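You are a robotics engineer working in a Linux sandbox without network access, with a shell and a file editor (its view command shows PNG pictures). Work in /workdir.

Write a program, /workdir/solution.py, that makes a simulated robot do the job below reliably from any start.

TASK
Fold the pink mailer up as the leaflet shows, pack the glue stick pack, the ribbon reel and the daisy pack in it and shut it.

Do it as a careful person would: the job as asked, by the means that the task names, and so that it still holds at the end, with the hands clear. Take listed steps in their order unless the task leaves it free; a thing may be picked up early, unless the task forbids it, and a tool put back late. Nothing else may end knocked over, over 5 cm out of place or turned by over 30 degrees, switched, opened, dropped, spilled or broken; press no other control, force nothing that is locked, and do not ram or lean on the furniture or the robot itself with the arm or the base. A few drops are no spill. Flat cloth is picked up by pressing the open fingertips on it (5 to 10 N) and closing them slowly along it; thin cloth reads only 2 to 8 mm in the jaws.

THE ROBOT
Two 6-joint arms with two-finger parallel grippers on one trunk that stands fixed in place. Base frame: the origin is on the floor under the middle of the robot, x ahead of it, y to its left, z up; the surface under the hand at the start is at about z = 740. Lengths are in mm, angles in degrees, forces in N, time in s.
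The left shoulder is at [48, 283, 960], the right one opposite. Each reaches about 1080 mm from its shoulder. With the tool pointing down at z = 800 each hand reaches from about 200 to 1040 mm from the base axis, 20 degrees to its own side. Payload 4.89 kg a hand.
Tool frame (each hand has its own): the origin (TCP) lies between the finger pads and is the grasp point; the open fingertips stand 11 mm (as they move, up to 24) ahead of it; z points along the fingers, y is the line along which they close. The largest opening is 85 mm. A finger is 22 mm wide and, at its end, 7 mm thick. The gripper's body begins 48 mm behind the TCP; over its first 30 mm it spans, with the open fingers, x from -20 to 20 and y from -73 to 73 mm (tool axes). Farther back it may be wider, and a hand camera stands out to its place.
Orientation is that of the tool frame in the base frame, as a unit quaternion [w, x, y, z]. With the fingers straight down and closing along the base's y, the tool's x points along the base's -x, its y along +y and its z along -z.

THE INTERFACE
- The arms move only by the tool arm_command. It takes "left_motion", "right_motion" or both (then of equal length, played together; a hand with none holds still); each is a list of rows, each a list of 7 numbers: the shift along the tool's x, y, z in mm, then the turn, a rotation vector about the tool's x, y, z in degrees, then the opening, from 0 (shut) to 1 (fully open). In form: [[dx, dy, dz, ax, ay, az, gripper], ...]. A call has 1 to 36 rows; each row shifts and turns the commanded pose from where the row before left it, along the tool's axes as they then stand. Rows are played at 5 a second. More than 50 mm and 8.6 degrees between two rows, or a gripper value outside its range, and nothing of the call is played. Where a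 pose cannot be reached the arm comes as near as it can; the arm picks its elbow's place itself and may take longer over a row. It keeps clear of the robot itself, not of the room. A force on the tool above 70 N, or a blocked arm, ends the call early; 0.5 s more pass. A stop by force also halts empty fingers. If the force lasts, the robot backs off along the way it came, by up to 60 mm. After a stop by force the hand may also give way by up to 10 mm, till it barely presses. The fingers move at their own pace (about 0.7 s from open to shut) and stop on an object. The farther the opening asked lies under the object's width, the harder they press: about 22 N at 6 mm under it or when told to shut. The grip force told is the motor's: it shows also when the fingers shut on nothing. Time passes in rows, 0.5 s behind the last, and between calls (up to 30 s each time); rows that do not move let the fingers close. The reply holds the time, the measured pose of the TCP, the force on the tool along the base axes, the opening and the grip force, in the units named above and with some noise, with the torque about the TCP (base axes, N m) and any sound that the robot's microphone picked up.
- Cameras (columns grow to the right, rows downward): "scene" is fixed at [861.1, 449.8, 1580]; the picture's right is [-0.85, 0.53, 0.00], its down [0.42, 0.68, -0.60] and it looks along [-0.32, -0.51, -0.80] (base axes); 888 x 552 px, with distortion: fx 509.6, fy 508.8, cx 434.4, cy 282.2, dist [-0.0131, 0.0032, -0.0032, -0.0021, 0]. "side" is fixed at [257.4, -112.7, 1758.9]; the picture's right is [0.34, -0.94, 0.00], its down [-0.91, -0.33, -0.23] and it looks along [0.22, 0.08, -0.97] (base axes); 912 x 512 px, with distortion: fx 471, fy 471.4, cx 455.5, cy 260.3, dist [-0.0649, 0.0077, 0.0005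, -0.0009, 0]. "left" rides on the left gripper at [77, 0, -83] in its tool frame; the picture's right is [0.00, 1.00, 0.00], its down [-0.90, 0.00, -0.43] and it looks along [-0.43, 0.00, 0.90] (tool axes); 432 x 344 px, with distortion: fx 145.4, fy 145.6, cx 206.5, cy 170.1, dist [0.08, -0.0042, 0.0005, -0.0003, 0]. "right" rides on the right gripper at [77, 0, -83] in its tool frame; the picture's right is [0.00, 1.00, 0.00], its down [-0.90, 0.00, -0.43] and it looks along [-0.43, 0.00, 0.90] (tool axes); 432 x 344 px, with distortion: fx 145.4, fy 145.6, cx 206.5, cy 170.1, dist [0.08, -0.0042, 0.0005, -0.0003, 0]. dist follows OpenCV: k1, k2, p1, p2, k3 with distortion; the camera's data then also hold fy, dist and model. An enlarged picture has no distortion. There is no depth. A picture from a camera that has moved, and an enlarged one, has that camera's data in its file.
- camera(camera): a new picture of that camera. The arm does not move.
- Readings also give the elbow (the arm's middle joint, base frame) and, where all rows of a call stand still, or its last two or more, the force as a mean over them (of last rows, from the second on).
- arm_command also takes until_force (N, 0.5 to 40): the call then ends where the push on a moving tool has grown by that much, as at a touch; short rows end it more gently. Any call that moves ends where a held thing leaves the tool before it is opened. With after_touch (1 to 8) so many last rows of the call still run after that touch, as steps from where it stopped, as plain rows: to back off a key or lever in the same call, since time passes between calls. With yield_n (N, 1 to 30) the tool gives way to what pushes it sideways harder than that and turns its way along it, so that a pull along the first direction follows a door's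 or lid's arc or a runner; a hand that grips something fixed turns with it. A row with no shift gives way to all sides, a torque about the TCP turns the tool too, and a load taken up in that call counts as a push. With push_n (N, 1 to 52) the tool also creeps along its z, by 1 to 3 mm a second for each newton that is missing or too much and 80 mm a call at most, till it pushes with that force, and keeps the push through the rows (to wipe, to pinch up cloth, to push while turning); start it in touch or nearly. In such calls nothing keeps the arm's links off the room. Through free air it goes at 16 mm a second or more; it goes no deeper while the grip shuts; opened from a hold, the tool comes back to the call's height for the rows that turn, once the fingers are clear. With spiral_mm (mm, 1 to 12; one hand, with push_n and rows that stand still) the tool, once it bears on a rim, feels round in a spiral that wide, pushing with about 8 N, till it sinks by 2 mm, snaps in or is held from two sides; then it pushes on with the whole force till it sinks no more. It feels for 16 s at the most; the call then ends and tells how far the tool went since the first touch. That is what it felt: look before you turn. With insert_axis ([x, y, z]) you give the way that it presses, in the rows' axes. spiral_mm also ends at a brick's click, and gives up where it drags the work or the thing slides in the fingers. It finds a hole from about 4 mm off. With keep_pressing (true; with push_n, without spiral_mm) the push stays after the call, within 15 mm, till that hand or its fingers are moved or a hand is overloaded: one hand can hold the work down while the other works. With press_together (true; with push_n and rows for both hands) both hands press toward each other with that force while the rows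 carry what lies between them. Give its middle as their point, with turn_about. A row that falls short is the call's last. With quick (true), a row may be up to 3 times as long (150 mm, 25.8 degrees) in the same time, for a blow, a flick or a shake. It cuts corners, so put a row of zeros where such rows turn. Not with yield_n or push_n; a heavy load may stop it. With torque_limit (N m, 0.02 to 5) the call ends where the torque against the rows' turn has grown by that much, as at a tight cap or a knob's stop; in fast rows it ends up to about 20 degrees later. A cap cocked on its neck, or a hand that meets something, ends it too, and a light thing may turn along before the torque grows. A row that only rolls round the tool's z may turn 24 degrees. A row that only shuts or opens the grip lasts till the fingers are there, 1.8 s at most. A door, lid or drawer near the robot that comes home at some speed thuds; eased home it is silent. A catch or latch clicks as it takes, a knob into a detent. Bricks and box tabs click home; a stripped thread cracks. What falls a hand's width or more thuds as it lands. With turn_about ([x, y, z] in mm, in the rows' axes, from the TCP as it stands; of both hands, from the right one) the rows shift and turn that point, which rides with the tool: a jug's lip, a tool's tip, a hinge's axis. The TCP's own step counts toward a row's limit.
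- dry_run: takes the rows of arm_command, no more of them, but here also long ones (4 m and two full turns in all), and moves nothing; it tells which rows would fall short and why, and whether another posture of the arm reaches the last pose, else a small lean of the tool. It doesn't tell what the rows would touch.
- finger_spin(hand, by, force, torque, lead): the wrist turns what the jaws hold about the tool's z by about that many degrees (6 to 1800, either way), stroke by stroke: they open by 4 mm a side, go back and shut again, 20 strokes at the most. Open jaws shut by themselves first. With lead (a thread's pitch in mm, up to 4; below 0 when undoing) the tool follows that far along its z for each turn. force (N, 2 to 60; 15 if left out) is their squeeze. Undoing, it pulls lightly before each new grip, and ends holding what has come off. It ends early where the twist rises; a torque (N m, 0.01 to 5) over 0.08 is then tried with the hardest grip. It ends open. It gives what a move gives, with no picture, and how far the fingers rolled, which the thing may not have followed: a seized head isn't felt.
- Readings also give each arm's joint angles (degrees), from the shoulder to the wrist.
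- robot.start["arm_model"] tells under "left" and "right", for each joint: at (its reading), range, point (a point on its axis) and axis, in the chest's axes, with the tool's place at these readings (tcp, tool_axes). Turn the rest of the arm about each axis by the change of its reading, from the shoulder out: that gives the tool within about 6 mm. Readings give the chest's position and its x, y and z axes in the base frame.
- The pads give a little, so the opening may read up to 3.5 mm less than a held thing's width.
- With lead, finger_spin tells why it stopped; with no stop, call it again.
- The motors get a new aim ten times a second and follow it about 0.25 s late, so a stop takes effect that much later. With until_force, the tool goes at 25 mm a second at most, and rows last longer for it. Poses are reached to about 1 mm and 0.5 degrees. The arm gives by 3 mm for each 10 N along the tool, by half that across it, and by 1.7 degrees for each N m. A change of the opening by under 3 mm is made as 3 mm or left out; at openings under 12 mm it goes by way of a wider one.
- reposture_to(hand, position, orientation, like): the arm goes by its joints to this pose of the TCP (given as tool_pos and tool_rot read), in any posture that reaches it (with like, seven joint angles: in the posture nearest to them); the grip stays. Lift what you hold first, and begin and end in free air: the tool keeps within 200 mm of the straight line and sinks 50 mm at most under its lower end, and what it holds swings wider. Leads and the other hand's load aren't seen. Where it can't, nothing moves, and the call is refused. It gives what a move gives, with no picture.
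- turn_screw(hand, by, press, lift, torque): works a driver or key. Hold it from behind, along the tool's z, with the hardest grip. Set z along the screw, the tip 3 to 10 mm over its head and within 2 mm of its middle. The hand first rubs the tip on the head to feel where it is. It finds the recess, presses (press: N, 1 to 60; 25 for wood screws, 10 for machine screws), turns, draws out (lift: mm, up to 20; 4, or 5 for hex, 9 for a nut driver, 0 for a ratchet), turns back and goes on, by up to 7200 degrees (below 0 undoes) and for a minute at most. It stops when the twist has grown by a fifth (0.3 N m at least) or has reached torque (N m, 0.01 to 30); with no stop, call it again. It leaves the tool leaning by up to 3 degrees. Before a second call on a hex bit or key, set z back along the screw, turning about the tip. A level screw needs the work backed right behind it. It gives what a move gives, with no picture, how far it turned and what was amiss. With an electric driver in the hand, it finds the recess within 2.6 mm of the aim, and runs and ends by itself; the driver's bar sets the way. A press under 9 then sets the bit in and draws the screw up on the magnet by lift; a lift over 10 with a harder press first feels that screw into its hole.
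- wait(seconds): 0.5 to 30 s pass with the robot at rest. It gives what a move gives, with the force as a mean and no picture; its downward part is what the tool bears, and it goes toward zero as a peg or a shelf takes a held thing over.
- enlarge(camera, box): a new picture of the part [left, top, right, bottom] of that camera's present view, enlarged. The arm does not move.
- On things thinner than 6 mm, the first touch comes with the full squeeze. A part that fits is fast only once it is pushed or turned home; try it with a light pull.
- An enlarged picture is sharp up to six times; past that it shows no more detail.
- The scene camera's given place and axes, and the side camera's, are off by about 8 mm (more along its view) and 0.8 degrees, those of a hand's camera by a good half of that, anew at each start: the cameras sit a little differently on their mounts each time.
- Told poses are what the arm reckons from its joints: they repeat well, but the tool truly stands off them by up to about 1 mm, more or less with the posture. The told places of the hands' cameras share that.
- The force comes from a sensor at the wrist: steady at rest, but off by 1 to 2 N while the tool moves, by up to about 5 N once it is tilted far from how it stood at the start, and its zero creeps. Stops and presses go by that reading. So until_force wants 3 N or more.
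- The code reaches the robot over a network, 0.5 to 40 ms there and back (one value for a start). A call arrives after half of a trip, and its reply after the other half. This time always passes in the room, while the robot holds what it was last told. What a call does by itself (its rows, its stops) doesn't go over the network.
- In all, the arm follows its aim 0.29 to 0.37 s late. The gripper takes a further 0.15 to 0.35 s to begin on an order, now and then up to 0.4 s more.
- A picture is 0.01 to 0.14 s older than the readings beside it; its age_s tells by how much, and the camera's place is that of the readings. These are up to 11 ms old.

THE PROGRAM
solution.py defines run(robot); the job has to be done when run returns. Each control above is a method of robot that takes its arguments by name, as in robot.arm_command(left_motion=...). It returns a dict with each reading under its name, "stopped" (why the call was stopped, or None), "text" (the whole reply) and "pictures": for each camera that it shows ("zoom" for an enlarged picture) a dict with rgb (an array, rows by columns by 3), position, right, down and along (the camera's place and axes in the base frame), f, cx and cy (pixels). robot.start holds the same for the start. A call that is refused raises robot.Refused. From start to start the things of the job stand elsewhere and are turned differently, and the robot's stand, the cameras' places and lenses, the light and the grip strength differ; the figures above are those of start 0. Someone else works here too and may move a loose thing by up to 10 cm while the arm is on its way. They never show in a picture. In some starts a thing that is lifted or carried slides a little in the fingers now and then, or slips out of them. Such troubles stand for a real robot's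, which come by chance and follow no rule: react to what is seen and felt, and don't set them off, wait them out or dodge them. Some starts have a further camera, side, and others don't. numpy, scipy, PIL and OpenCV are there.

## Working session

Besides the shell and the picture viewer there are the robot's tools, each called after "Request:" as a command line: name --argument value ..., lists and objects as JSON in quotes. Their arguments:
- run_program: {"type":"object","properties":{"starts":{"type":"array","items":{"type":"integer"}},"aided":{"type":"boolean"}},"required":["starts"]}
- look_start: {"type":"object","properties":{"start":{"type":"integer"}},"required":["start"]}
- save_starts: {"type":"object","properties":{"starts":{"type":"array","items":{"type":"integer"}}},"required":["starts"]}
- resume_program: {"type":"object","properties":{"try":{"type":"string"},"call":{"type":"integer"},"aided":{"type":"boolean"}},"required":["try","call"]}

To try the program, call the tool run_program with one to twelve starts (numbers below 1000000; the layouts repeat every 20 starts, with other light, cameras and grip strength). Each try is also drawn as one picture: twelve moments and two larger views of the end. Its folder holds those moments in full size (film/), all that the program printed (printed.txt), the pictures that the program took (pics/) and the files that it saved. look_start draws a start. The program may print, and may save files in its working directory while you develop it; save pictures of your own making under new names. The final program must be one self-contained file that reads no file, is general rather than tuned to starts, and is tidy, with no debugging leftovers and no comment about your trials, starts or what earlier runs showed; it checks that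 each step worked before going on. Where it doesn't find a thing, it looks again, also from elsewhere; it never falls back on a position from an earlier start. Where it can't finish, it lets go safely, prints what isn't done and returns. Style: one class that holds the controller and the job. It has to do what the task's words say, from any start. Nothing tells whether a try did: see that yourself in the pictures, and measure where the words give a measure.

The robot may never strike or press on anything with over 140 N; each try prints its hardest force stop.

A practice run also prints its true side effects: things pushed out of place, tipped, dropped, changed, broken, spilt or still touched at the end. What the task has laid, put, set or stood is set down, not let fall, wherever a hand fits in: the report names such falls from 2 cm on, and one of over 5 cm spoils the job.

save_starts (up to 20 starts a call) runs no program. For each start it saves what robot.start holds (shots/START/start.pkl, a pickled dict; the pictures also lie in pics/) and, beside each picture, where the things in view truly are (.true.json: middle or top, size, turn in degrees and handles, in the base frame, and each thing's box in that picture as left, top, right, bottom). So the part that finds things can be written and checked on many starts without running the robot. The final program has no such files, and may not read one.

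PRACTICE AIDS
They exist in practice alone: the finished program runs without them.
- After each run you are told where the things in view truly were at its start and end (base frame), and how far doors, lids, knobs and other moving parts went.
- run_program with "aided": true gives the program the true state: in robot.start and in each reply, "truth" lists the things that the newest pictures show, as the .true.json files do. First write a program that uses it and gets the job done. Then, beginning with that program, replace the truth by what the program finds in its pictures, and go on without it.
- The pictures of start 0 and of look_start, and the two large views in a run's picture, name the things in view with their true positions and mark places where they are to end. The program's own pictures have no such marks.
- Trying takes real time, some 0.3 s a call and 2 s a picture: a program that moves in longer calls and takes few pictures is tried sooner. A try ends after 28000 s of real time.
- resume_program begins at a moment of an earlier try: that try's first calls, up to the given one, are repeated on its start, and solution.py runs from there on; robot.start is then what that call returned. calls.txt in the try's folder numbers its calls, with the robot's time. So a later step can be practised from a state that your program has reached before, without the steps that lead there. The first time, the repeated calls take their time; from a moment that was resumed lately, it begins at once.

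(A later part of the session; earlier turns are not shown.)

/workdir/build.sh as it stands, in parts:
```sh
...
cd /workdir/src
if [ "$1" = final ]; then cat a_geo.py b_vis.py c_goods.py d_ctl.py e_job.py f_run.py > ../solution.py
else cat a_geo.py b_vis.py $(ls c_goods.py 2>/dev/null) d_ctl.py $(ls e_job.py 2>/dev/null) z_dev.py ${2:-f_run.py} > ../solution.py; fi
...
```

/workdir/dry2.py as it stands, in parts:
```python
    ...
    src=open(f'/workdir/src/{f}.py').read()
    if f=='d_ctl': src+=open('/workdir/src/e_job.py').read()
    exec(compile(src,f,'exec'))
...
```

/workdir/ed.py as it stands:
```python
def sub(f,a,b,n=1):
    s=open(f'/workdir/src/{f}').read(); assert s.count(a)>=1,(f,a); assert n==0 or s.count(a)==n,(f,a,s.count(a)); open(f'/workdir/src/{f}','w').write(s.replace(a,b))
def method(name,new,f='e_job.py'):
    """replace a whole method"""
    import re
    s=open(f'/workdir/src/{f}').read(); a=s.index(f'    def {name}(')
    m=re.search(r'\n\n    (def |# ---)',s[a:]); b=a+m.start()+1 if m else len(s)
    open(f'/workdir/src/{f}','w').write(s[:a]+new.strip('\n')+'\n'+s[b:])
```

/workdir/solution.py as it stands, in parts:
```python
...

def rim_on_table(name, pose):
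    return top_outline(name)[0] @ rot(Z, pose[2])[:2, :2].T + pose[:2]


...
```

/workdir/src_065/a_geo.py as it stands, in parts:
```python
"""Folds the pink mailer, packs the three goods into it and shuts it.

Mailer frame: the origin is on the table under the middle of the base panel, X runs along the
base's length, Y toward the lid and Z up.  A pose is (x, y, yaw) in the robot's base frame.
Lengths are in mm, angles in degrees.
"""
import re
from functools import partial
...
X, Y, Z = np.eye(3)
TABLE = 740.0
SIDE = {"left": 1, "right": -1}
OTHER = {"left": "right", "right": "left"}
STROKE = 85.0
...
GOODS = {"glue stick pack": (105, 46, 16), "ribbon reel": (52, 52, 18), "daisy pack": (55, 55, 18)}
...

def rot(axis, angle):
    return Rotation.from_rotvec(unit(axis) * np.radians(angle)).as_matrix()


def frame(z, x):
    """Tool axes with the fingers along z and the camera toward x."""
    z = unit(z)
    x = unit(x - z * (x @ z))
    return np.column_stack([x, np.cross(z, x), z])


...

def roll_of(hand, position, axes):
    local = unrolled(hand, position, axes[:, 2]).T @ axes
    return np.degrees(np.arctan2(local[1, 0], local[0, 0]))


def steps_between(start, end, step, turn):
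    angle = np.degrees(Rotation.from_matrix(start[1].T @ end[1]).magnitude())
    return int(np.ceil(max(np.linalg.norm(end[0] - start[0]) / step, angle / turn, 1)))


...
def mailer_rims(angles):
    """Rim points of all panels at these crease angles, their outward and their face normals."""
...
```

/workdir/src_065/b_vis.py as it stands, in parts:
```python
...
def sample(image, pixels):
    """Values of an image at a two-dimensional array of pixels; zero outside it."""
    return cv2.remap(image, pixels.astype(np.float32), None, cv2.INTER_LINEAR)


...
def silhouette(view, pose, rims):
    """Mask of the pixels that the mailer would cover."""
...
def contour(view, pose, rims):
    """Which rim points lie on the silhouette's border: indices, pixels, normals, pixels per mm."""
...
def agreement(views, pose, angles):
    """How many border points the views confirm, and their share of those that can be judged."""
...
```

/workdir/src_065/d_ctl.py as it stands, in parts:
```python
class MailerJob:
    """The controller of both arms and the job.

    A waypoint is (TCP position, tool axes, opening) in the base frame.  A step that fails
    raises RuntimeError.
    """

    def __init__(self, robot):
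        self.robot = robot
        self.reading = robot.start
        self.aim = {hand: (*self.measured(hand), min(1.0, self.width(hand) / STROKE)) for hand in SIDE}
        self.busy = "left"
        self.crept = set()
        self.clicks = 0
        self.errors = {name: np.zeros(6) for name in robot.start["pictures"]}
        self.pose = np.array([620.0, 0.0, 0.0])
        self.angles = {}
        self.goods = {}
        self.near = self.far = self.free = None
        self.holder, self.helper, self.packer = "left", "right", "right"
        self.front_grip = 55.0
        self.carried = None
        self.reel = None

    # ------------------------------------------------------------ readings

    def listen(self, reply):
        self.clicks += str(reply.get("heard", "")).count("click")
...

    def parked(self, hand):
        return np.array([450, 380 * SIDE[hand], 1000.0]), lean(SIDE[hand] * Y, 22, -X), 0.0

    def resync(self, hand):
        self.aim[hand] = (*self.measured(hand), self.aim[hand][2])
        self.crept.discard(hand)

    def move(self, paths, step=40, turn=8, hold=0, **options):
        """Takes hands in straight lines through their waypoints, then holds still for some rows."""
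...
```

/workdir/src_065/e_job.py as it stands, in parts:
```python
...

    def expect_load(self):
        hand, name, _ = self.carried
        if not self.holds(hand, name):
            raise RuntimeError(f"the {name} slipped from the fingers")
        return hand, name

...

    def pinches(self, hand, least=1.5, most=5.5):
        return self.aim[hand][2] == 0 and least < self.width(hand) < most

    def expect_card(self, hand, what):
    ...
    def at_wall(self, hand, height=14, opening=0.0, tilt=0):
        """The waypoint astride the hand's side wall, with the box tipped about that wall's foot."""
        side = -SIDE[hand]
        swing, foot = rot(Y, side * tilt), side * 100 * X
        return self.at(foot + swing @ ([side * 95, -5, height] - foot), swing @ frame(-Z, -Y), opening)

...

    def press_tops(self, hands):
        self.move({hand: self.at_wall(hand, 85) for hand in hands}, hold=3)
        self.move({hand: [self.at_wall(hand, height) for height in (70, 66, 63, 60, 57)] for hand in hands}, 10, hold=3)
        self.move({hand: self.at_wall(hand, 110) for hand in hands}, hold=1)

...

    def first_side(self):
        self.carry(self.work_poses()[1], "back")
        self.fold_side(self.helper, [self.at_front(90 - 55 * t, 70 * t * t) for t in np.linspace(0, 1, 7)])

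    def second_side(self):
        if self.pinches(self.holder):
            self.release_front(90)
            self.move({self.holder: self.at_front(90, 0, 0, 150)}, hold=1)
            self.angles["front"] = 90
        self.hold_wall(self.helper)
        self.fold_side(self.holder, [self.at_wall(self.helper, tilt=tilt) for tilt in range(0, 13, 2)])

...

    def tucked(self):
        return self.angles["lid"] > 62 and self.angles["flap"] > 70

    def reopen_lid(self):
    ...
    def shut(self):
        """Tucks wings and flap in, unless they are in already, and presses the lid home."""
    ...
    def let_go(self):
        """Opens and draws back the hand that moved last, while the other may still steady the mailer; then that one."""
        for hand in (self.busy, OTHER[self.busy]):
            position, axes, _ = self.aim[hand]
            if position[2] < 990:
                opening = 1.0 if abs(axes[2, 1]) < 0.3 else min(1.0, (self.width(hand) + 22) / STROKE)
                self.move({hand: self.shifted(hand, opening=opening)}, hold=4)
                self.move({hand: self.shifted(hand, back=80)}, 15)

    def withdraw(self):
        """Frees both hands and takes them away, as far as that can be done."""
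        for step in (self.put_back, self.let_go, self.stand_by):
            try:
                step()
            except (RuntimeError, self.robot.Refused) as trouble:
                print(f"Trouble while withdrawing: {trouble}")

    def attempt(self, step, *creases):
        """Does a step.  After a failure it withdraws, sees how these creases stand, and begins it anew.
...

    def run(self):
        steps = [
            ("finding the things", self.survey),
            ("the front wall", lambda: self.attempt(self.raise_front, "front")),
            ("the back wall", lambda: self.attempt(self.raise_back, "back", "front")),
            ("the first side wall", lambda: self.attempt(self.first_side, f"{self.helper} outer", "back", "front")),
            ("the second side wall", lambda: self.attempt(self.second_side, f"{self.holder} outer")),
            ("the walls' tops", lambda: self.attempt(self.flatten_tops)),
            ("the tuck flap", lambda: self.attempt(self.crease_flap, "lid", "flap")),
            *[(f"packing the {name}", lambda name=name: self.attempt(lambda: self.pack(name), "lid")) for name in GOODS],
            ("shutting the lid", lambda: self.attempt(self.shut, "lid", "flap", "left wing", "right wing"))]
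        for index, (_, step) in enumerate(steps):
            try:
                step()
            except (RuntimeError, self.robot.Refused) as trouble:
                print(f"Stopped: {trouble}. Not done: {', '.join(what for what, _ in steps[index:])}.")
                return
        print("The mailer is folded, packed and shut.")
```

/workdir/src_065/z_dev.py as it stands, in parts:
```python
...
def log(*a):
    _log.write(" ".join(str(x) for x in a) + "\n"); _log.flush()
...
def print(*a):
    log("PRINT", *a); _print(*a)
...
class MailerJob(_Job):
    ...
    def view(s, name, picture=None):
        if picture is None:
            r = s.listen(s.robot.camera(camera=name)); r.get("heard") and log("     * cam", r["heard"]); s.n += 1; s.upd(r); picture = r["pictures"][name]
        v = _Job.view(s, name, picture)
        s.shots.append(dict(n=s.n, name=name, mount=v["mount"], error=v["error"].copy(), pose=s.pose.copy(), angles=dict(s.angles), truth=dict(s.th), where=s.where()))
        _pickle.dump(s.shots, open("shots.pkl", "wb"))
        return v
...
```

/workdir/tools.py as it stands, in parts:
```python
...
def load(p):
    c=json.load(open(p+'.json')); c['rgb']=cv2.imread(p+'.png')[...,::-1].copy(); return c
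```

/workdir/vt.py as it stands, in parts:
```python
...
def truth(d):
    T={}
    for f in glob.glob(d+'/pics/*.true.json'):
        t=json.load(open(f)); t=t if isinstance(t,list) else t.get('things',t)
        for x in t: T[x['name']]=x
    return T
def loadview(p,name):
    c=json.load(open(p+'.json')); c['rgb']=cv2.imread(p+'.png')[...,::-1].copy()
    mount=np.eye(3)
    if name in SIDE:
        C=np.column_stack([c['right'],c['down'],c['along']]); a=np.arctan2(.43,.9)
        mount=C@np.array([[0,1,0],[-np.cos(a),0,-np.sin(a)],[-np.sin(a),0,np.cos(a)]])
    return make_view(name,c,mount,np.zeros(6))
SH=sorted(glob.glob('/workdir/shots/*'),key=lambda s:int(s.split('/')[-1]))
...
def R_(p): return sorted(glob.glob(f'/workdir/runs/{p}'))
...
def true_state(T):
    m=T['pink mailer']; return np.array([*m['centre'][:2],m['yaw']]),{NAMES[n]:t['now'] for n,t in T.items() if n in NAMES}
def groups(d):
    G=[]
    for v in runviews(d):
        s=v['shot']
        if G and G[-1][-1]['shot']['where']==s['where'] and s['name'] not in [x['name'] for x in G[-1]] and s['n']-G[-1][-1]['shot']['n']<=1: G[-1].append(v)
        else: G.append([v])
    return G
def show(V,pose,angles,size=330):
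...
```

View /workdir/runs/065_start255/film.png

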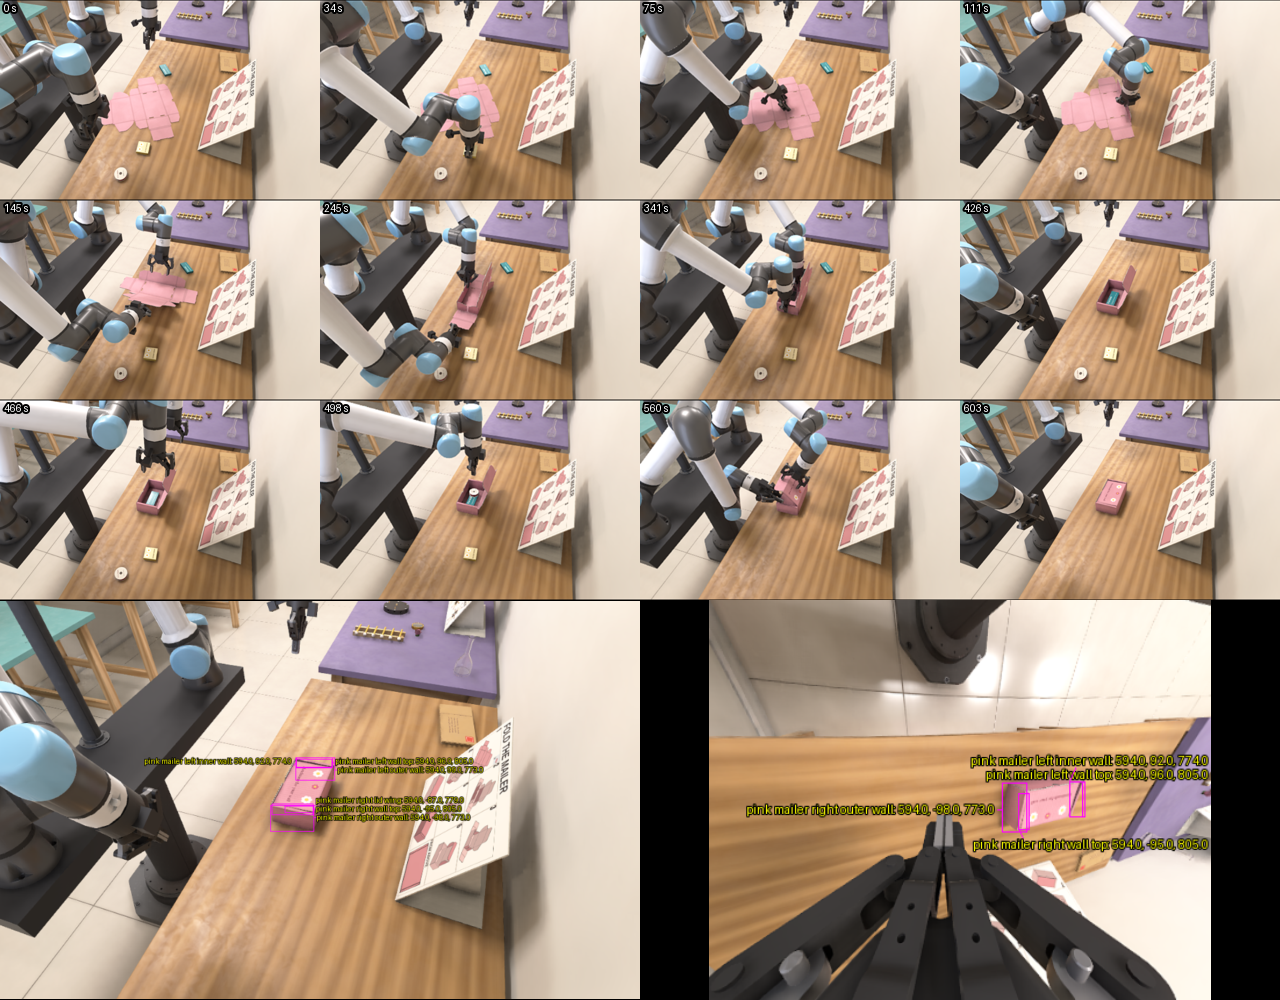

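```bash
cd /workdir; grep -E "LOC|SURVEY" runs/065_start256/log.txt | cut -c1-150; ls runs/065_start256/pics | head -30; cat vt.py | head -60
```

```text
  SURVEY [ 490.5  -42.7 -106.8] 360.0 835.0 {'glue stick pack': array([478., 252., 162.]), 'ribbon reel': array([ 430., -321.,    0.]), 'daisy pack': 
  LOC hold_blank:962 moved 0.4 pose [ 490.2  -42.5 -106.8] agree 536 0.86 {'front': 0}  box 0,1,1,-0d 1s
  LOC hold_blank:966 moved 0.2 pose [ 490.3  -42.5 -106.9] agree 493 0.84 {'front': 0}  box 0,1,1,-0d 1s
  LOC check_front_grip:1035 moved 0.7 pose [564.7  89.6 179.9] agree 777 0.99 {'back': 0}  box -0,-0,2,0d 1s
  LOC raise_back:1090 moved 1.7 pose [564.5  90.6 179.5] agree 542 0.97 {'front': 46, 'back': 36}  box -0,-1,2,0d 2s
  LOC check_front_grip:1035 moved 2.0 pose [564.4  88.8 179.4] agree 629 0.98 {'back': 89}  box 0,-1,3,-0d,t1 1s
  LOC check_front_grip:1035 moved 3.4 pose [597.4   0.  -89.5] agree 691 0.96 {'back': 88}  box 0,2,2,-0d,t1 1s
  LOC flatten_tops:1248 moved 4.4 pose [600.5  -0.6 -90.2] agree 548 0.99 {}  box -1,-0,1,0d 0s
  LOC crease_flap:1262 moved 0.9 pose [600.7  -0.2 -90. ] agree 606 0.98 {'lid': 1}  box -0,-1,1,0d 1s
  LOC crease_flap:1279 moved 4.0 pose [597.6  -2.  -90.2] agree 685 0.86 {'lid': -23}  box -2,2,1,0d 1s
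  LOC lay_in:866 moved 0.5 pose [597.6  -1.7 -90.3] agree 708 0.85 {'lid': -23}  box -2,2,1,0d 1s
  LOC lay_in:866 moved 2.3 pose [595.7  -1.9 -90.5] agree 693 0.85 {'lid': -24}  box -1,2,1,0d 1s
  LOC lay_in:866 moved 0.4 pose [595.7  -2.2 -90.4] agree 704 0.84 {'lid': -24}  box -1,2,1,0d 1s
  LOC shut:1373 moved 0.7 pose [595.7  -1.7 -90.5] agree 716 0.85 {'lid': -24}  box -1,2,1,1d 1s
  LOC shut:1380 moved 7.4 pose [588.5  -1.6 -90.7] agree 732 0.99 {'lid': 80, 'flap': 90}  box -2,2,1,-0d 1s
  LOC shut:1390 moved 0.7 pose [588.7  -1.8 -90.9] agree 749 0.92 {'lid': 87}  box -2,2,1,-0d 1s
000_left.json
000_left.png
000_right.json
000_right.png
000_scene.json
000_scene.png
000_side.json
000_side.png
003_scene.json
003_scene.png
004_right.json
004_right.png
005_left.json
005_left.png
006_side.json
006_side.png
008_scene.json
008_scene.png
009_right.json
009_right.png
010_left.json
010_left.png
011_side.json
011_side.png
015_right.json
015_right.png
017_right.json
017_right.png
033_left.json
033_left.png
import sys,glob,json,pickle,time,os
for f in('a_geo','b_vis','c_goods'):
    if os.path.exists(f'/workdir/src/{f}.py'): exec(open(f'/workdir/src/{f}.py').read())
np.set_printoptions(suppress=True,precision=1,linewidth=200)
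def truth(d):
    T={}
    for f in glob.glob(d+'/pics/*.true.json'):
        t=json.load(open(f)); t=t if isinstance(t,list) else t.get('things',t)
        for x in t: T[x['name']]=x
    return T
def loadview(p,name):
    c=json.load(open(p+'.json')); c['rgb']=cv2.imread(p+'.png')[...,::-1].copy()
    mount=np.eye(3)
    if name in SIDE:
        C=np.column_stack([c['right'],c['down'],c['along']]); a=np.arctan2(.43,.9)
        mount=C@np.array([[0,1,0],[-np.cos(a),0,-np.sin(a)],[-np.sin(a),0,np.cos(a)]])
    return make_view(name,c,mount,np.zeros(6))
SH=sorted(glob.glob('/workdir/shots/*'),key=lambda s:int(s.split('/')[-1]))
def draw(v,pose,angles,k=2):
    im=cv2.resize(v['rgb'][...,::-1].astype('u1'),None,fx=k,fy=k,interpolation=cv2.INTER_CUBIC); rims=mailer_rims(angles)
    for p in contour(v,pose,rims)[1]: cv2.circle(im,tuple(int(q) for q in (p+.5)*k),1,(255,0,0),-1)
    for p in card_edges(v,pose,rims,4)[1]: cv2.circle(im,tuple(int(q) for q in (p+.5)*k),1,(0,160,0),-1)
    return im
def runviews(d,want=lambda s:True):
    """views taken in a dev run, with what was known then"""
    S=pickle.load(open(d+'/shots.pkl','rb')); F=sorted(glob.glob(d+'/pics/*.png')); F=[f for f in F if 'zoom' not in f]
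    first=[f for f in F if '/000_' in f]; rest=[f for f in F if '/000_' not in f]; out=[]
    for s in S:
        f=[x for x in first if x.endswith(s['name']+'.png')][0] if s['n']==0 else rest.pop(0)
        assert f.endswith(s['name']+'.png'),(f,s['name'])
        if not want(s): continue
        c=json.load(open(f[:-4]+'.json')); c['rgb']=cv2.imread(f)[...,::-1].copy()
        v=make_view(s['name'],c,s['mount'],s['error']); v['shot']=s; v['file']=f; out.append(v)
    return out
def R_(p): return sorted(glob.glob(f'/workdir/runs/{p}'))
NAMES={'pink mailer front wall':'front','pink mailer back wall':'back','pink mailer lid':'lid','pink mailer tuck flap':'flap'}
for h in SIDE:
    for a,b in(('front ear','front ear'),('back ear','back ear'),('outer wall','outer'),('wall top','top'),('inner wall','inner'),('lid wing','wing')): NAMES[f'pink mailer {h} {a}']=f'{h} {b}'
def true_state(T):
    m=T['pink mailer']; return np.array([*m['centre'][:2],m['yaw']]),{NAMES[n]:t['now'] for n,t in T.items() if n in NAMES}
def groups(d):
    G=[]
    for v in runviews(d):
        s=v['shot']
        if G and G[-1][-1]['shot']['where']==s['where'] and s['name'] not in [x['name'] for x in G[-1]] and s['n']-G[-1][-1]['shot']['n']<=1: G[-1].append(v)
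        else: G.append([v])
    return G
def show(V,pose,angles,size=330):
    out=[]; rims=mailer_rims(angles)
    for v in V:
        im=v['rgb'][...,::-1].astype('u1').copy(); P,ah=project(v,place(pose,rims[0])); H,W=im.shape[:2]
        P=P[ah&(P>0).all(1)&(P<[W,H]).all(1)]
        if len(P)<5: out.append(np.zeros((size,size,3),'u1')); continue
        c=(P.min(0)+P.max(0))/2; k=size/((P.max(0)-P.min(0)).max()+24); M=np.array([[k,0,size/2-k*c[0]],[0,k,size/2-k*c[1]]])
        im=cv2.warpAffine(im,M,(size,size),flags=cv2.INTER_CUBIC)
        index,pixels,normals,scale=contour(v,pose,rims)
        if len(index):
            off=normals*(2.5+3*scale)[:,None]; i,o=sample(v['card'],np.stack([pixels-off,pixels+off]))
            for p,a,b in zip(pixels,i,o):
                col=(0,170,0) if a>.5 and b<-.5 else (0,0,255) if a<-.5 else (255,0,0) if b>.5 else (0,0,0)
```

```bash
cd /workdir; cat > t1.py <<'E'
exec(open('vt.py').read())
G=groups('/workdir/runs/065_start256')
rows=[]
for k,g in enumerate(G):
    w=g[0]['shot']['where']
    if w.startswith('hold_blank:966') or w.startswith('shut:1373'):
        pose,angles=g[0]['shot']['pose'],g[0]['shot']['angles']
        print(w,[(v['name'],agreement([v],pose,angles)) for v in g])
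        rows.append(show(g,pose,angles))
cv2.imwrite('o1.png',np.vstack(rows))
E
timeout 200 python3 t1.py; sed -n 60,70p vt.py
```

```text
hold_blank:966 [('scene', (np.int64(47), np.float64(0.3333333333333333))), ('right', (np.int64(39), np.float64(1.0))), ('left', (np.int64(202), np.float64(0.9901960784313726))), ('side', (np.int64(203), np.float64(1.0)))]
shut:1373 [('scene', (np.int64(0), np.float64(0.0))), ('right', (np.int64(187), np.float64(0.9790575916230366))), ('left', (np.int64(223), np.float64(0.9780701754385965))), ('side', (np.int64(300), np.float64(0.9836065573770492)))]
                col=(0,170,0) if a>.5 and b<-.5 else (0,0,255) if a<-.5 else (255,0,0) if b>.5 else (0,0,0)
                cv2.circle(im,tuple(int(x) for x in M@[*p,1]),2 if col[0] or col[2] else 1,col,-1)
        cv2.putText(im,f"{v['shot']['n']} {v['name']}",(3,14),0,.5,(0,255,255),1); out.append(im)
    return np.hstack(out+[np.zeros((size,size,3),'u1')]*(4-len(out)))
```

View /workdir/o1.png

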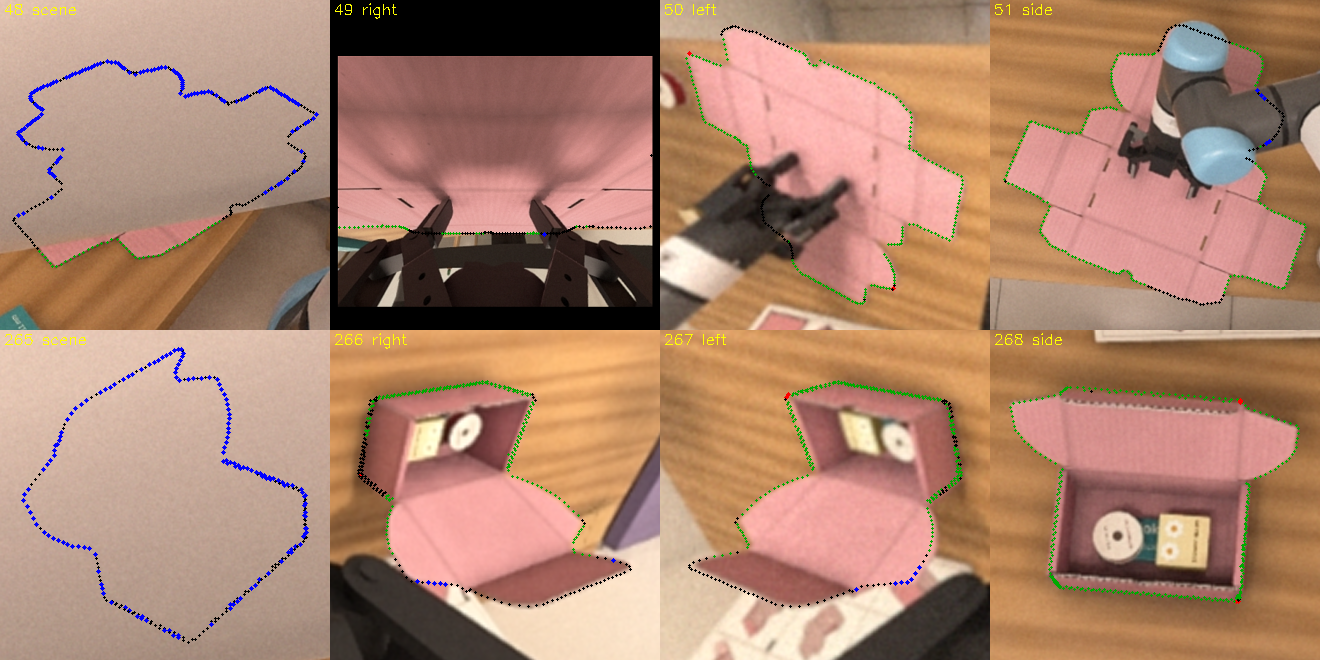

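```bash
cd /workdir; cat > t2.py <<'E'
exec(open('vt.py').read())
def counts(view,pose,rims):
    index, pixels, normals, scale = contour(view, pose, rims)
    if not len(index): return np.zeros(6)
    offsets = normals * (2.5 + 3 * scale)[:, None]
    pairs = np.stack([pixels - offsets, pixels + offsets])
    (inside, outside), colours = sample(view["card"], pairs), np.log(sample(view["rgb"], pairs) + 8)
    edge=(inside > 0.5) & (outside < -0.5)
    alike = (np.ptp(colours[0] - colours[1], axis=1) < 0.1) & (colours[..., 0].min(0) > np.log(128))
    more = (np.minimum(inside, outside) > 0.5) & alike
    out=[edge.sum(), (inside<-.5).sum(), more.sum()]
    for tol in (0.1,0.14):
        if edge.sum()>5: out.append((more&(np.ptp(colours[1]-np.median(colours[0,edge],0),axis=1)<tol)).sum())
        else: out.append(0)
    out.append((more&(colours[1,:,0]-colours[1,:,1]>0.2)).sum())
    return np.array(out,float)
res=[]
for d in R_('063*')+R_('065*'):
    G=groups(d)
    for k,g in enumerate(G[:-1]):
        w=g[0]['shot']['where']
        if len(g)<3 or w.startswith(('survey','look_around')): continue
        s=G[k+1][0]['shot'] if w.startswith(('lay_in','shut','hold_blank')) and G[k+1][0]['shot']['n']-g[-1]['shot']['n']<14 and G[k+1][0]['shot']['where'].startswith(('sight','hold_blank')) else g[0]['shot']
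        pose,angles=g[0]['shot']['pose'],g[0]['shot']['angles']
        if not w.startswith(('lay_in','hold_blank')): continue
        V=[v for v in g if v['name']!='side']
        R=mailer_rims(angles)
        ok=sum(counts(v,pose,R) for v in V)
        bad1=sum(counts(v,pose+[12,9,0],R) for v in V)
        R2=mailer_rims({**angles,**({'lid':angles.get('lid',0)+60} if 'back' in angles else {'back':50})})
        bad2=sum(counts(v,pose,R2) for v in V)
        res.append((d[-12:],w,ok,bad1,bad2))
    del G
pickle.dump(res,open('t2.pkl','wb'))
E
timeout 560 python3 t2.py; cat > t3.py <<'E'
import pickle,numpy as np
np.set_printoptions(suppress=True,precision=2,linewidth=200)
res=pickle.load(open('t2.pkl','rb'))
sh=lambda c:c[0]/np.maximum(1,c[0]+c[1]+c[2:])
print(len(res))
for r in sorted(res,key=lambda r:sh(r[2])[0])[:22]: print(r[0],r[1],r[2],sh(r[2]))
for i in (2,3,4): print(np.percentile([sh(r[i]) for r in res],[0,5,50,95,100],axis=0).T)
E
python3 t3.py
```

```text
121
065_start256 hold_blank:966 [288.   2.  94.   0.   0.   0.] [0.75 0.99 0.99 0.99]
065_start256 lay_in:866 [379.   2. 120.   2.   2.   3.] [0.76 0.99 0.99 0.99]
065_start256 lay_in:866 [407.   3. 127.   3.   3.   6.] [0.76 0.99 0.99 0.98]
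065_start256 lay_in:866 [406.   5. 118.   3.   3.   5.] [0.77 0.98 0.98 0.98]
065_start256 hold_blank:962 [337.   3.  83.   4.   4.   4.] [0.8  0.98 0.98 0.98]
063_start241 lay_in:864 [473.   4.  32.  24.  32.  32.] [0.93 0.94 0.93 0.93]
063_start241 lay_in:864 [460.   2.  23.  21.  23.  23.] [0.95 0.95 0.95 0.95]
065_start259 lay_in:866 [687.  34.   3.   3.   3.   3.] [0.95 0.95 0.95 0.95]
063_start241 lay_in:864 [463.   5.  19.   5.  19.  19.] [0.95 0.98 0.95 0.95]
065_start259 lay_in:866 [687.  27.   3.   3.   3.   3.] [0.96 0.96 0.96 0.96]
065_start259 lay_in:866 [678.  28.   1.   1.   1.   1.] [0.96 0.96 0.96 0.96]
063_start249 hold_blank:960 [480.   1.  16.   1.   1.   1.] [0.97 1.   1.   1.  ]
065_start252 lay_in:866 [480.   9.   7.   3.   5.   6.] [0.97 0.98 0.97 0.97]
063_start248 lay_in:864 [429.  10.   4.   3.   3.   4.] [0.97 0.97 0.97 0.97]
065_start252 lay_in:866 [484.   6.   8.   3.   5.   7.] [0.97 0.98 0.98 0.97]
063_start245 hold_blank:960 [417.   7.   5.   5.   5.   2.] [0.97 0.97 0.97 0.98]
063_start248 lay_in:864 [423.   7.   4.   3.   4.   4.] [0.97 0.98 0.97 0.97]
063_start249 hold_blank:964 [387.   1.   9.   0.   0.   0.] [0.97 1.   1.   1.  ]
063_start243 hold_blank:960 [430.   5.   6.   3.   4.   4.] [0.98 0.98 0.98 0.98]
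063_start271 hold_blank:960 [437.   8.   3.   2.   2.   3.] [0.98 0.98 0.98 0.98]
065_start254 lay_in:866 [486.   7.   5.   2.   3.   2.] [0.98 0.98 0.98 0.98]
065_start254 lay_in:866 [491.   7.   4.   2.   3.   2.] [0.98 0.98 0.98 0.98]
[[0.75 0.95 0.99 1.   1.  ]
 [0.94 0.97 0.99 1.   1.  ]
 [0.93 0.97 0.99 1.   1.  ]
 [0.93 0.97 0.99 1.   1.  ]]
[[0.28 0.39 0.57 0.75 0.85]
 [0.31 0.43 0.63 0.87 0.92]
 [0.28 0.39 0.61 0.83 0.92]
 [0.34 0.42 0.59 0.77 0.87]]
[[0.34 0.41 0.62 0.68 0.73]
 [0.39 0.52 0.69 0.8  0.89]
 [0.37 0.52 0.66 0.79 0.89]
 [0.35 0.42 0.63 0.7  0.74]]
```

```bash
cd /workdir; cat > t4.py <<'E'
exec(open('vt.py').read())
rows=[]
for d in SH+R_('049*')+R_('056*')+R_('063*')+R_('065*'):
    p=d+'/pics/000_scene'
    if not os.path.exists(p+'.png') or not os.path.exists(p+'.true.json'): 
        continue
    v=loadview(p,'scene'); T=truth(d) if 'shots' in d else None
    if T is None: continue
    pose=true_state(T)[0]
    m=silhouette(v,pose,mailer_rims({}))
    r,g,b=np.moveaxis(np.log(cv2.GaussianBlur(v['rgb'],(0,0),1)+8),2,0)
    inn=(cv2.erode(m,np.ones((9,9)))>0)&(v['card']>.5)
    white=(cv2.dilate(m,np.ones((25,25)))==0)&(v['card']>.5)&(r>np.log(128))
    white=cv2.erode(white.astype('u1'),np.ones((9,9)))>0
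    rows.append((d[-8:],np.median((r-g)[inn]) if inn.any() else 0,white.sum(),np.percentile((r-g)[white],90) if white.sum()>300 else 0))
print(len(rows)); print('card',np.percentile([r[1] for r in rows],[0,5,25,50,100])*100)
for r in sorted(rows,key=lambda r:-r[3])[:10]: print(r[0],round(r[1],2),r[2],round(r[3],2))
E
timeout 500 python3 t4.py; ls shots | wc -l
```

```text
25
card [18.2 20.9 26.5 30.4 36.4]
hots/111 0.27 22318 0.45
shots/19 0.36 3582 0.44
shots/15 0.22 8813 0.44
shots/13 0.31 958 0.43
/shots/3 0.21 15365 0.43
/shots/6 0.33 3357 0.42
shots/12 0.32 5493 0.42
shots/17 0.33 5080 0.42
shots/31 0.3 5820 0.41
shots/14 0.33 22590 0.41
25
```

```bash
cd /workdir; python3 - <<'E'
exec(open('/workdir/ed.py').read())
sub('b_vis.py','''            alike = (np.ptp(colours[0] - colours[1], axis=1) < 0.1) & (colours[..., 0].min(0) > np.log(128))
            more_card = (np.minimum(inside, outside) > 0.5) & alike
''','''            alike = (np.ptp(colours[0] - colours[1], axis=1) < 0.1) & (colours[..., 0].min(0) > np.log(128))
            pink = colours[1, :, 0] - colours[1, :, 1] > 0.2
            more_card = (np.minimum(inside, outside) > 0.5) & alike & pink
''')
E
./build.sh final; awk 'length>118 {print FILENAME": "FNR": "length}' solution.py; python3 -m pyflakes solution.py 2>&1 | head; python3 - <<'E'
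import ast,re
s=open('/workdir/solution.py').read(); t=ast.parse(s)
names=[n.name for n in ast.walk(t) if isinstance(n,ast.FunctionDef)]+[x.id for n in t.body if isinstance(n,ast.Assign) for x in ast.walk(n.targets[0]) if isinstance(x,ast.Name)]
print([n for n in names if len(re.findall(r'\b'+n+r'\b',s))<2])
print([n.name for n in ast.walk(t) if isinstance(n,ast.FunctionDef) and not ast.get_docstring(n)])
E
ls *.png | head -50
```

```text
1466 solution.py
solution.py: 670: 119
solution.py: 1218: 120
solution.py: 1411: 120
solution.py: 1454: 121
python3.13: No module named pyflakes
['__init__']
['sin', 'cos', 'wrap', 'unit', 'rot', 'roll_of', 'steps_between', 'rim_on_table', 'run', 'swing', 'mirrored', 'cover', 'unpack', 'residuals', '__init__', 'listen', 'take', 'measured', 'width', 'force', 'parked', 'resync', 'wait', 'view', 'look', 'holds', 'expect_load', 'pinches', 'expect_card', 'release_front', 'press_tops', 'first_side', 'second_side', 'leave_wing', 'tucked', 'run', 'merit', 'over', 'at', 'arc', 'around', 'both', 'under']
m.png
m_056_start251.png
m_063_start246.png
o1.png
tmp.png
```

```bash
cd /workdir; ls runs | head -8; ls runs/*/pics/*zoom*.png 2>/dev/null | head -12; ls *.md *.txt 2>/dev/null
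```

```text
002_start5
003_start7
004_start14
005_start14
006_start14
007_start14
008_start11
009_start12
runs/002_start5/pics/001_zoom.png
runs/002_start5/pics/002_zoom.png
runs/002_start5/pics/003_zoom.png
runs/002_start5/pics/004_zoom.png
runs/002_start5/pics/005_zoom.png
runs/002_start5/pics/006_zoom.png
runs/003_start7/pics/001_zoom.png
runs/003_start7/pics/002_zoom.png
runs/003_start7/pics/004_zoom.png
runs/004_start14/pics/026_zoom.png
runs/005_start14/pics/021_zoom.png
runs/006_start14/pics/018_zoom.png
d1.txt
d2.txt
expdrag.txt
expdrop.txt
expslip.txt
```

```bash
cd /workdir; python3 -c "
import cv2,glob,numpy as np
F=sorted(glob.glob('runs/002_start5/pics/*zoom.png')+glob.glob('runs/003_start7/pics/*zoom.png'))
I=[cv2.resize(cv2.imread(f),(400,300)) for f in F]
cv2.imwrite('o2.png',np.vstack([np.hstack(I[i:i+3]) for i in (0,3,6)]))"
```

```text
(no output)
```

View /workdir/o2.png

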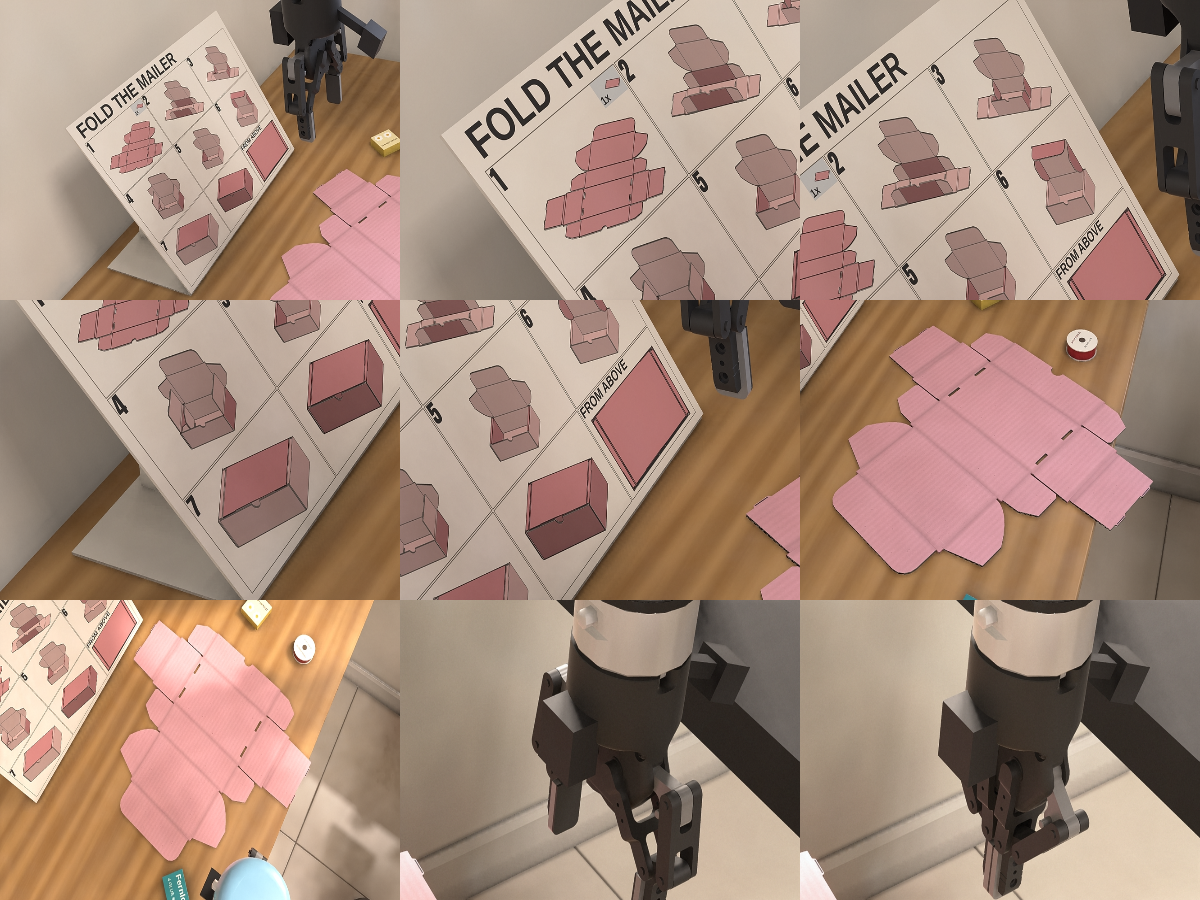

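```bash
cd /workdir; python3 - <<'E'
exec(open('/workdir/ed.py').read())
sub('a_geo.py','''"""Folds the pink mailer, packs the three goods into it and shuts it.

Mailer frame''','''"""Folds the pink mailer, packs the three goods into it and shuts it.

The mailer is followed by fitting a model of its creased panels to the cameras' pictures.  In the
leaflet's order, the front and back walls are raised, the ears turned in and the side walls rolled
over them; then the goods are laid in, and the wings, the tuck flap and the lid are brought home.

Mailer frame''')
sub('a_geo.py','''TABLE = 740.0
''','''TABLE = 740.0
SEARCH_CENTRE = (620.0, 0.0, 0.0)          # the middle of the area within both hands' reach
''')
sub('a_geo.py','''def rot(axis, angle):
''','''def rot(axis, angle):
    """The matrix of a turn about an axis."""
''')
sub('a_geo.py','''def roll_of(hand, position, axes):
''','''def roll_of(hand, position, axes):
    """The last joint's angle at a tool pose."""
''')
sub('a_geo.py','''def steps_between(start, end, step, turn):
''','''def steps_between(start, end, step, turn):
    """How many steps of at most so many mm and degrees lie between two waypoints."""
''')
sub('c_goods.py','''def rim_on_table(name, pose):
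''','''def rim_on_table(name, pose):
    """Level points round one of the goods at a pose."""
''')
sub('d_ctl.py','''    A waypoint is (TCP position, tool axes, opening) in the base frame.  A step that fails
    raises RuntimeError.
''','''    A waypoint is (TCP position, tool axes, opening) in the base frame.  The holder is the hand that
    pinches the front wall, the helper the other one, and the packer the one that took the last of
    the goods.  A step that fails raises RuntimeError.
''')
sub('d_ctl.py','''        self.robot = robot
''','''        self.robot = robot
        self.troubles = RuntimeError, ValueError, robot.Refused
''')
sub('d_ctl.py','''        self.busy = "left"
        self.crept = set()
        self.clicks = 0
        self.errors = {name: np.zeros(6) for name in robot.start["pictures"]}
        self.pose = np.array([620.0, 0.0, 0.0])
        self.angles = {}
        self.goods = {}
        self.near = self.far = self.free = None
        self.holder, self.helper, self.packer = "left", "right", "right"
        self.front_grip = 55.0
        self.carried = None
        self.reel = None
''','''        self.errors = {name: np.zeros(6) for name in robot.start["pictures"]}
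        self.holder, self.helper, self.packer = "left", "right", "right"
        self.busy = "left"                          # the hand that moved last
        self.crept = set()                          # hands whose aim a press has shifted
        self.clicks = 0                             # of the tabs of the wall being folded
        self.pose = np.array(SEARCH_CENTRE)         # of the mailer
        self.angles = {}                            # of its creases; flat where missing
        self.goods = {}                             # poses of those that lie on the table
        self.near = self.far = self.free = None     # the table's free top
        self.front_grip = 55.0                      # how far off its middle the front wall is pinched
        self.carried = None                         # hand, name and the waypoint it was taken at
        self.reel = None                            # where the reel lies in the box
''')
sub('d_ctl.py','''    def parked(self, hand):
''','''    def parked(self, hand):
        """A waypoint out of the way, from which the hand's camera sees the mailer."""
''')
sub('d_ctl.py','''    def resync(self, hand):
''','''    def resync(self, hand):
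        """Takes the measured pose as the hand's aim."""
''')
sub('e_job.py','except (RuntimeError, self.robot.Refused) as trouble:','except self.troubles as trouble:',0)
sub('e_job.py','''    def expect_load(self):
''','''    def expect_load(self):
        """Checks that what is carried is still in the fingers.  Gives the hand and its name."""
''')
sub('e_job.py','''    def pinches(self, hand, least=1.5, most=5.5):
''','''    def pinches(self, hand, least=1.5, most=5.5):
        """Whether the fingers are shut on something this thick: one layer of card, unless told otherwise."""
''')
sub('e_job.py','''    def press_tops(self, hands):
''','''    def press_tops(self, hands):
        """Presses side walls down from above with the shut fingers."""
''')
sub('e_job.py','''    def first_side(self):
''','''    def first_side(self):
        """Turns the lid away from the robot and folds the helper's side, lifting by the front wall."""
''')
sub('e_job.py','''    def second_side(self):
''','''    def second_side(self):
        """Folds the holder's side, lifting by the finished wall."""
''')
sub('e_job.py','''    def tucked(self):
''','''    def tucked(self):
        """Whether the flap was last seen behind the front wall."""
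''')
sub('e_job.py','''        """Opens and draws back the hand that moved last, while the other may still steady the mailer; then that one."""
''','''        """Opens and draws back one hand after the other, so that the idle one steadies the mailer meanwhile."""
''')
sub('e_job.py','''        self.move({hand: [self.at_wall(hand, height) for height in (70, 66, 63, 60, 57)] for hand in hands}, 10, hold=3)
''','''        self.move({hand: [self.at_wall(hand, z) for z in (70, 66, 63, 60, 57)] for hand in hands}, 10, hold=3)
''')
s=open('/workdir/src/e_job.py').read()
a=s.index('    def run(self):')
s=s[:a]+'''    def run(self):
        """Does the steps in their order, and tells which are left if one cannot be done."""
        def tried(step, *creases):
            return partial(self.attempt, step, *creases)

        steps = [
            ("finding the things", self.survey),
            ("the front wall", tried(self.raise_front, "front")),
            ("the back wall", tried(self.raise_back, "back", "front")),
            ("the first side wall", lambda: self.attempt(self.first_side, f"{self.helper} outer", "back", "front")),
            ("the second side wall", lambda: self.attempt(self.second_side, f"{self.holder} outer")),
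            ("the walls' tops", tried(self.flatten_tops)),
            ("the tuck flap", tried(self.crease_flap, "lid", "flap")),
            *[(f"packing the {name}", tried(partial(self.pack, name), "lid")) for name in GOODS],
            ("shutting the lid", tried(self.shut, "lid", "flap", "left wing", "right wing"))]
        for index, (_, step) in enumerate(steps):
            try:
                step()
            except self.troubles as trouble:
                print(f"Stopped: {trouble}. Not done: {', '.join(what for what, _ in steps[index:])}.")
                return
        print("The mailer is folded, packed and shut.")
'''
open('/workdir/src/e_job.py','w').write(s)
E
./build.sh final; awk 'length>118 {print FILENAME": "FNR": "length": "$0}' solution.py; grep -n "open(\|truth\|log(" solution.py | grep -v "np.log\|reopen"; sed -n 630,650p solution.py; python3 -c "
import importlib.util as u
s=u.spec_from_file_location('s','solution.py'); m=u.module_from_spec(s); s.loader.exec_module(m); print(m.run)"
```

```text
1489 solution.py
solution.py: 683: 119:             fits = [fit_mailer(views, pose, angles, creases) for angles in (self.angles, searched)[:1 + bool(creases)]]
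        """Creeps along a direction of the mailer's frame until the hand pushes with this force."""
        axis = self.aim[hand][1].T @ rot(Z, self.pose[2]) @ unit(way)
        self.play({hand: [self.aim[hand]] * (rows + 1)}, dict(options, push_n=force, insert_axis=axis.tolist()))

    def wait(self, seconds):
        self.take(self.robot.wait(seconds=seconds))

    # ------------------------------------------------------------ looking

    def view(self, name, picture=None):
        picture = picture or self.listen(self.robot.camera(camera=name))["pictures"][name]
        mount = self.measured(name)[1] if name in SIDE else np.eye(3)
        return make_view(name, picture, mount, self.errors[name])

    def look(self):
        return [self.view(name) for name in self.errors]

    def look_around(self, shift=0):
        """Views from two stations over the mailer, with the hands turned differently."""
        x = np.clip(place(self.pose, 60 * Y)[0], 540, 740) + shift
        height = 1060 if self.angles.get("back") else 1000
<function run at 0x7f629ba50cc0>
```

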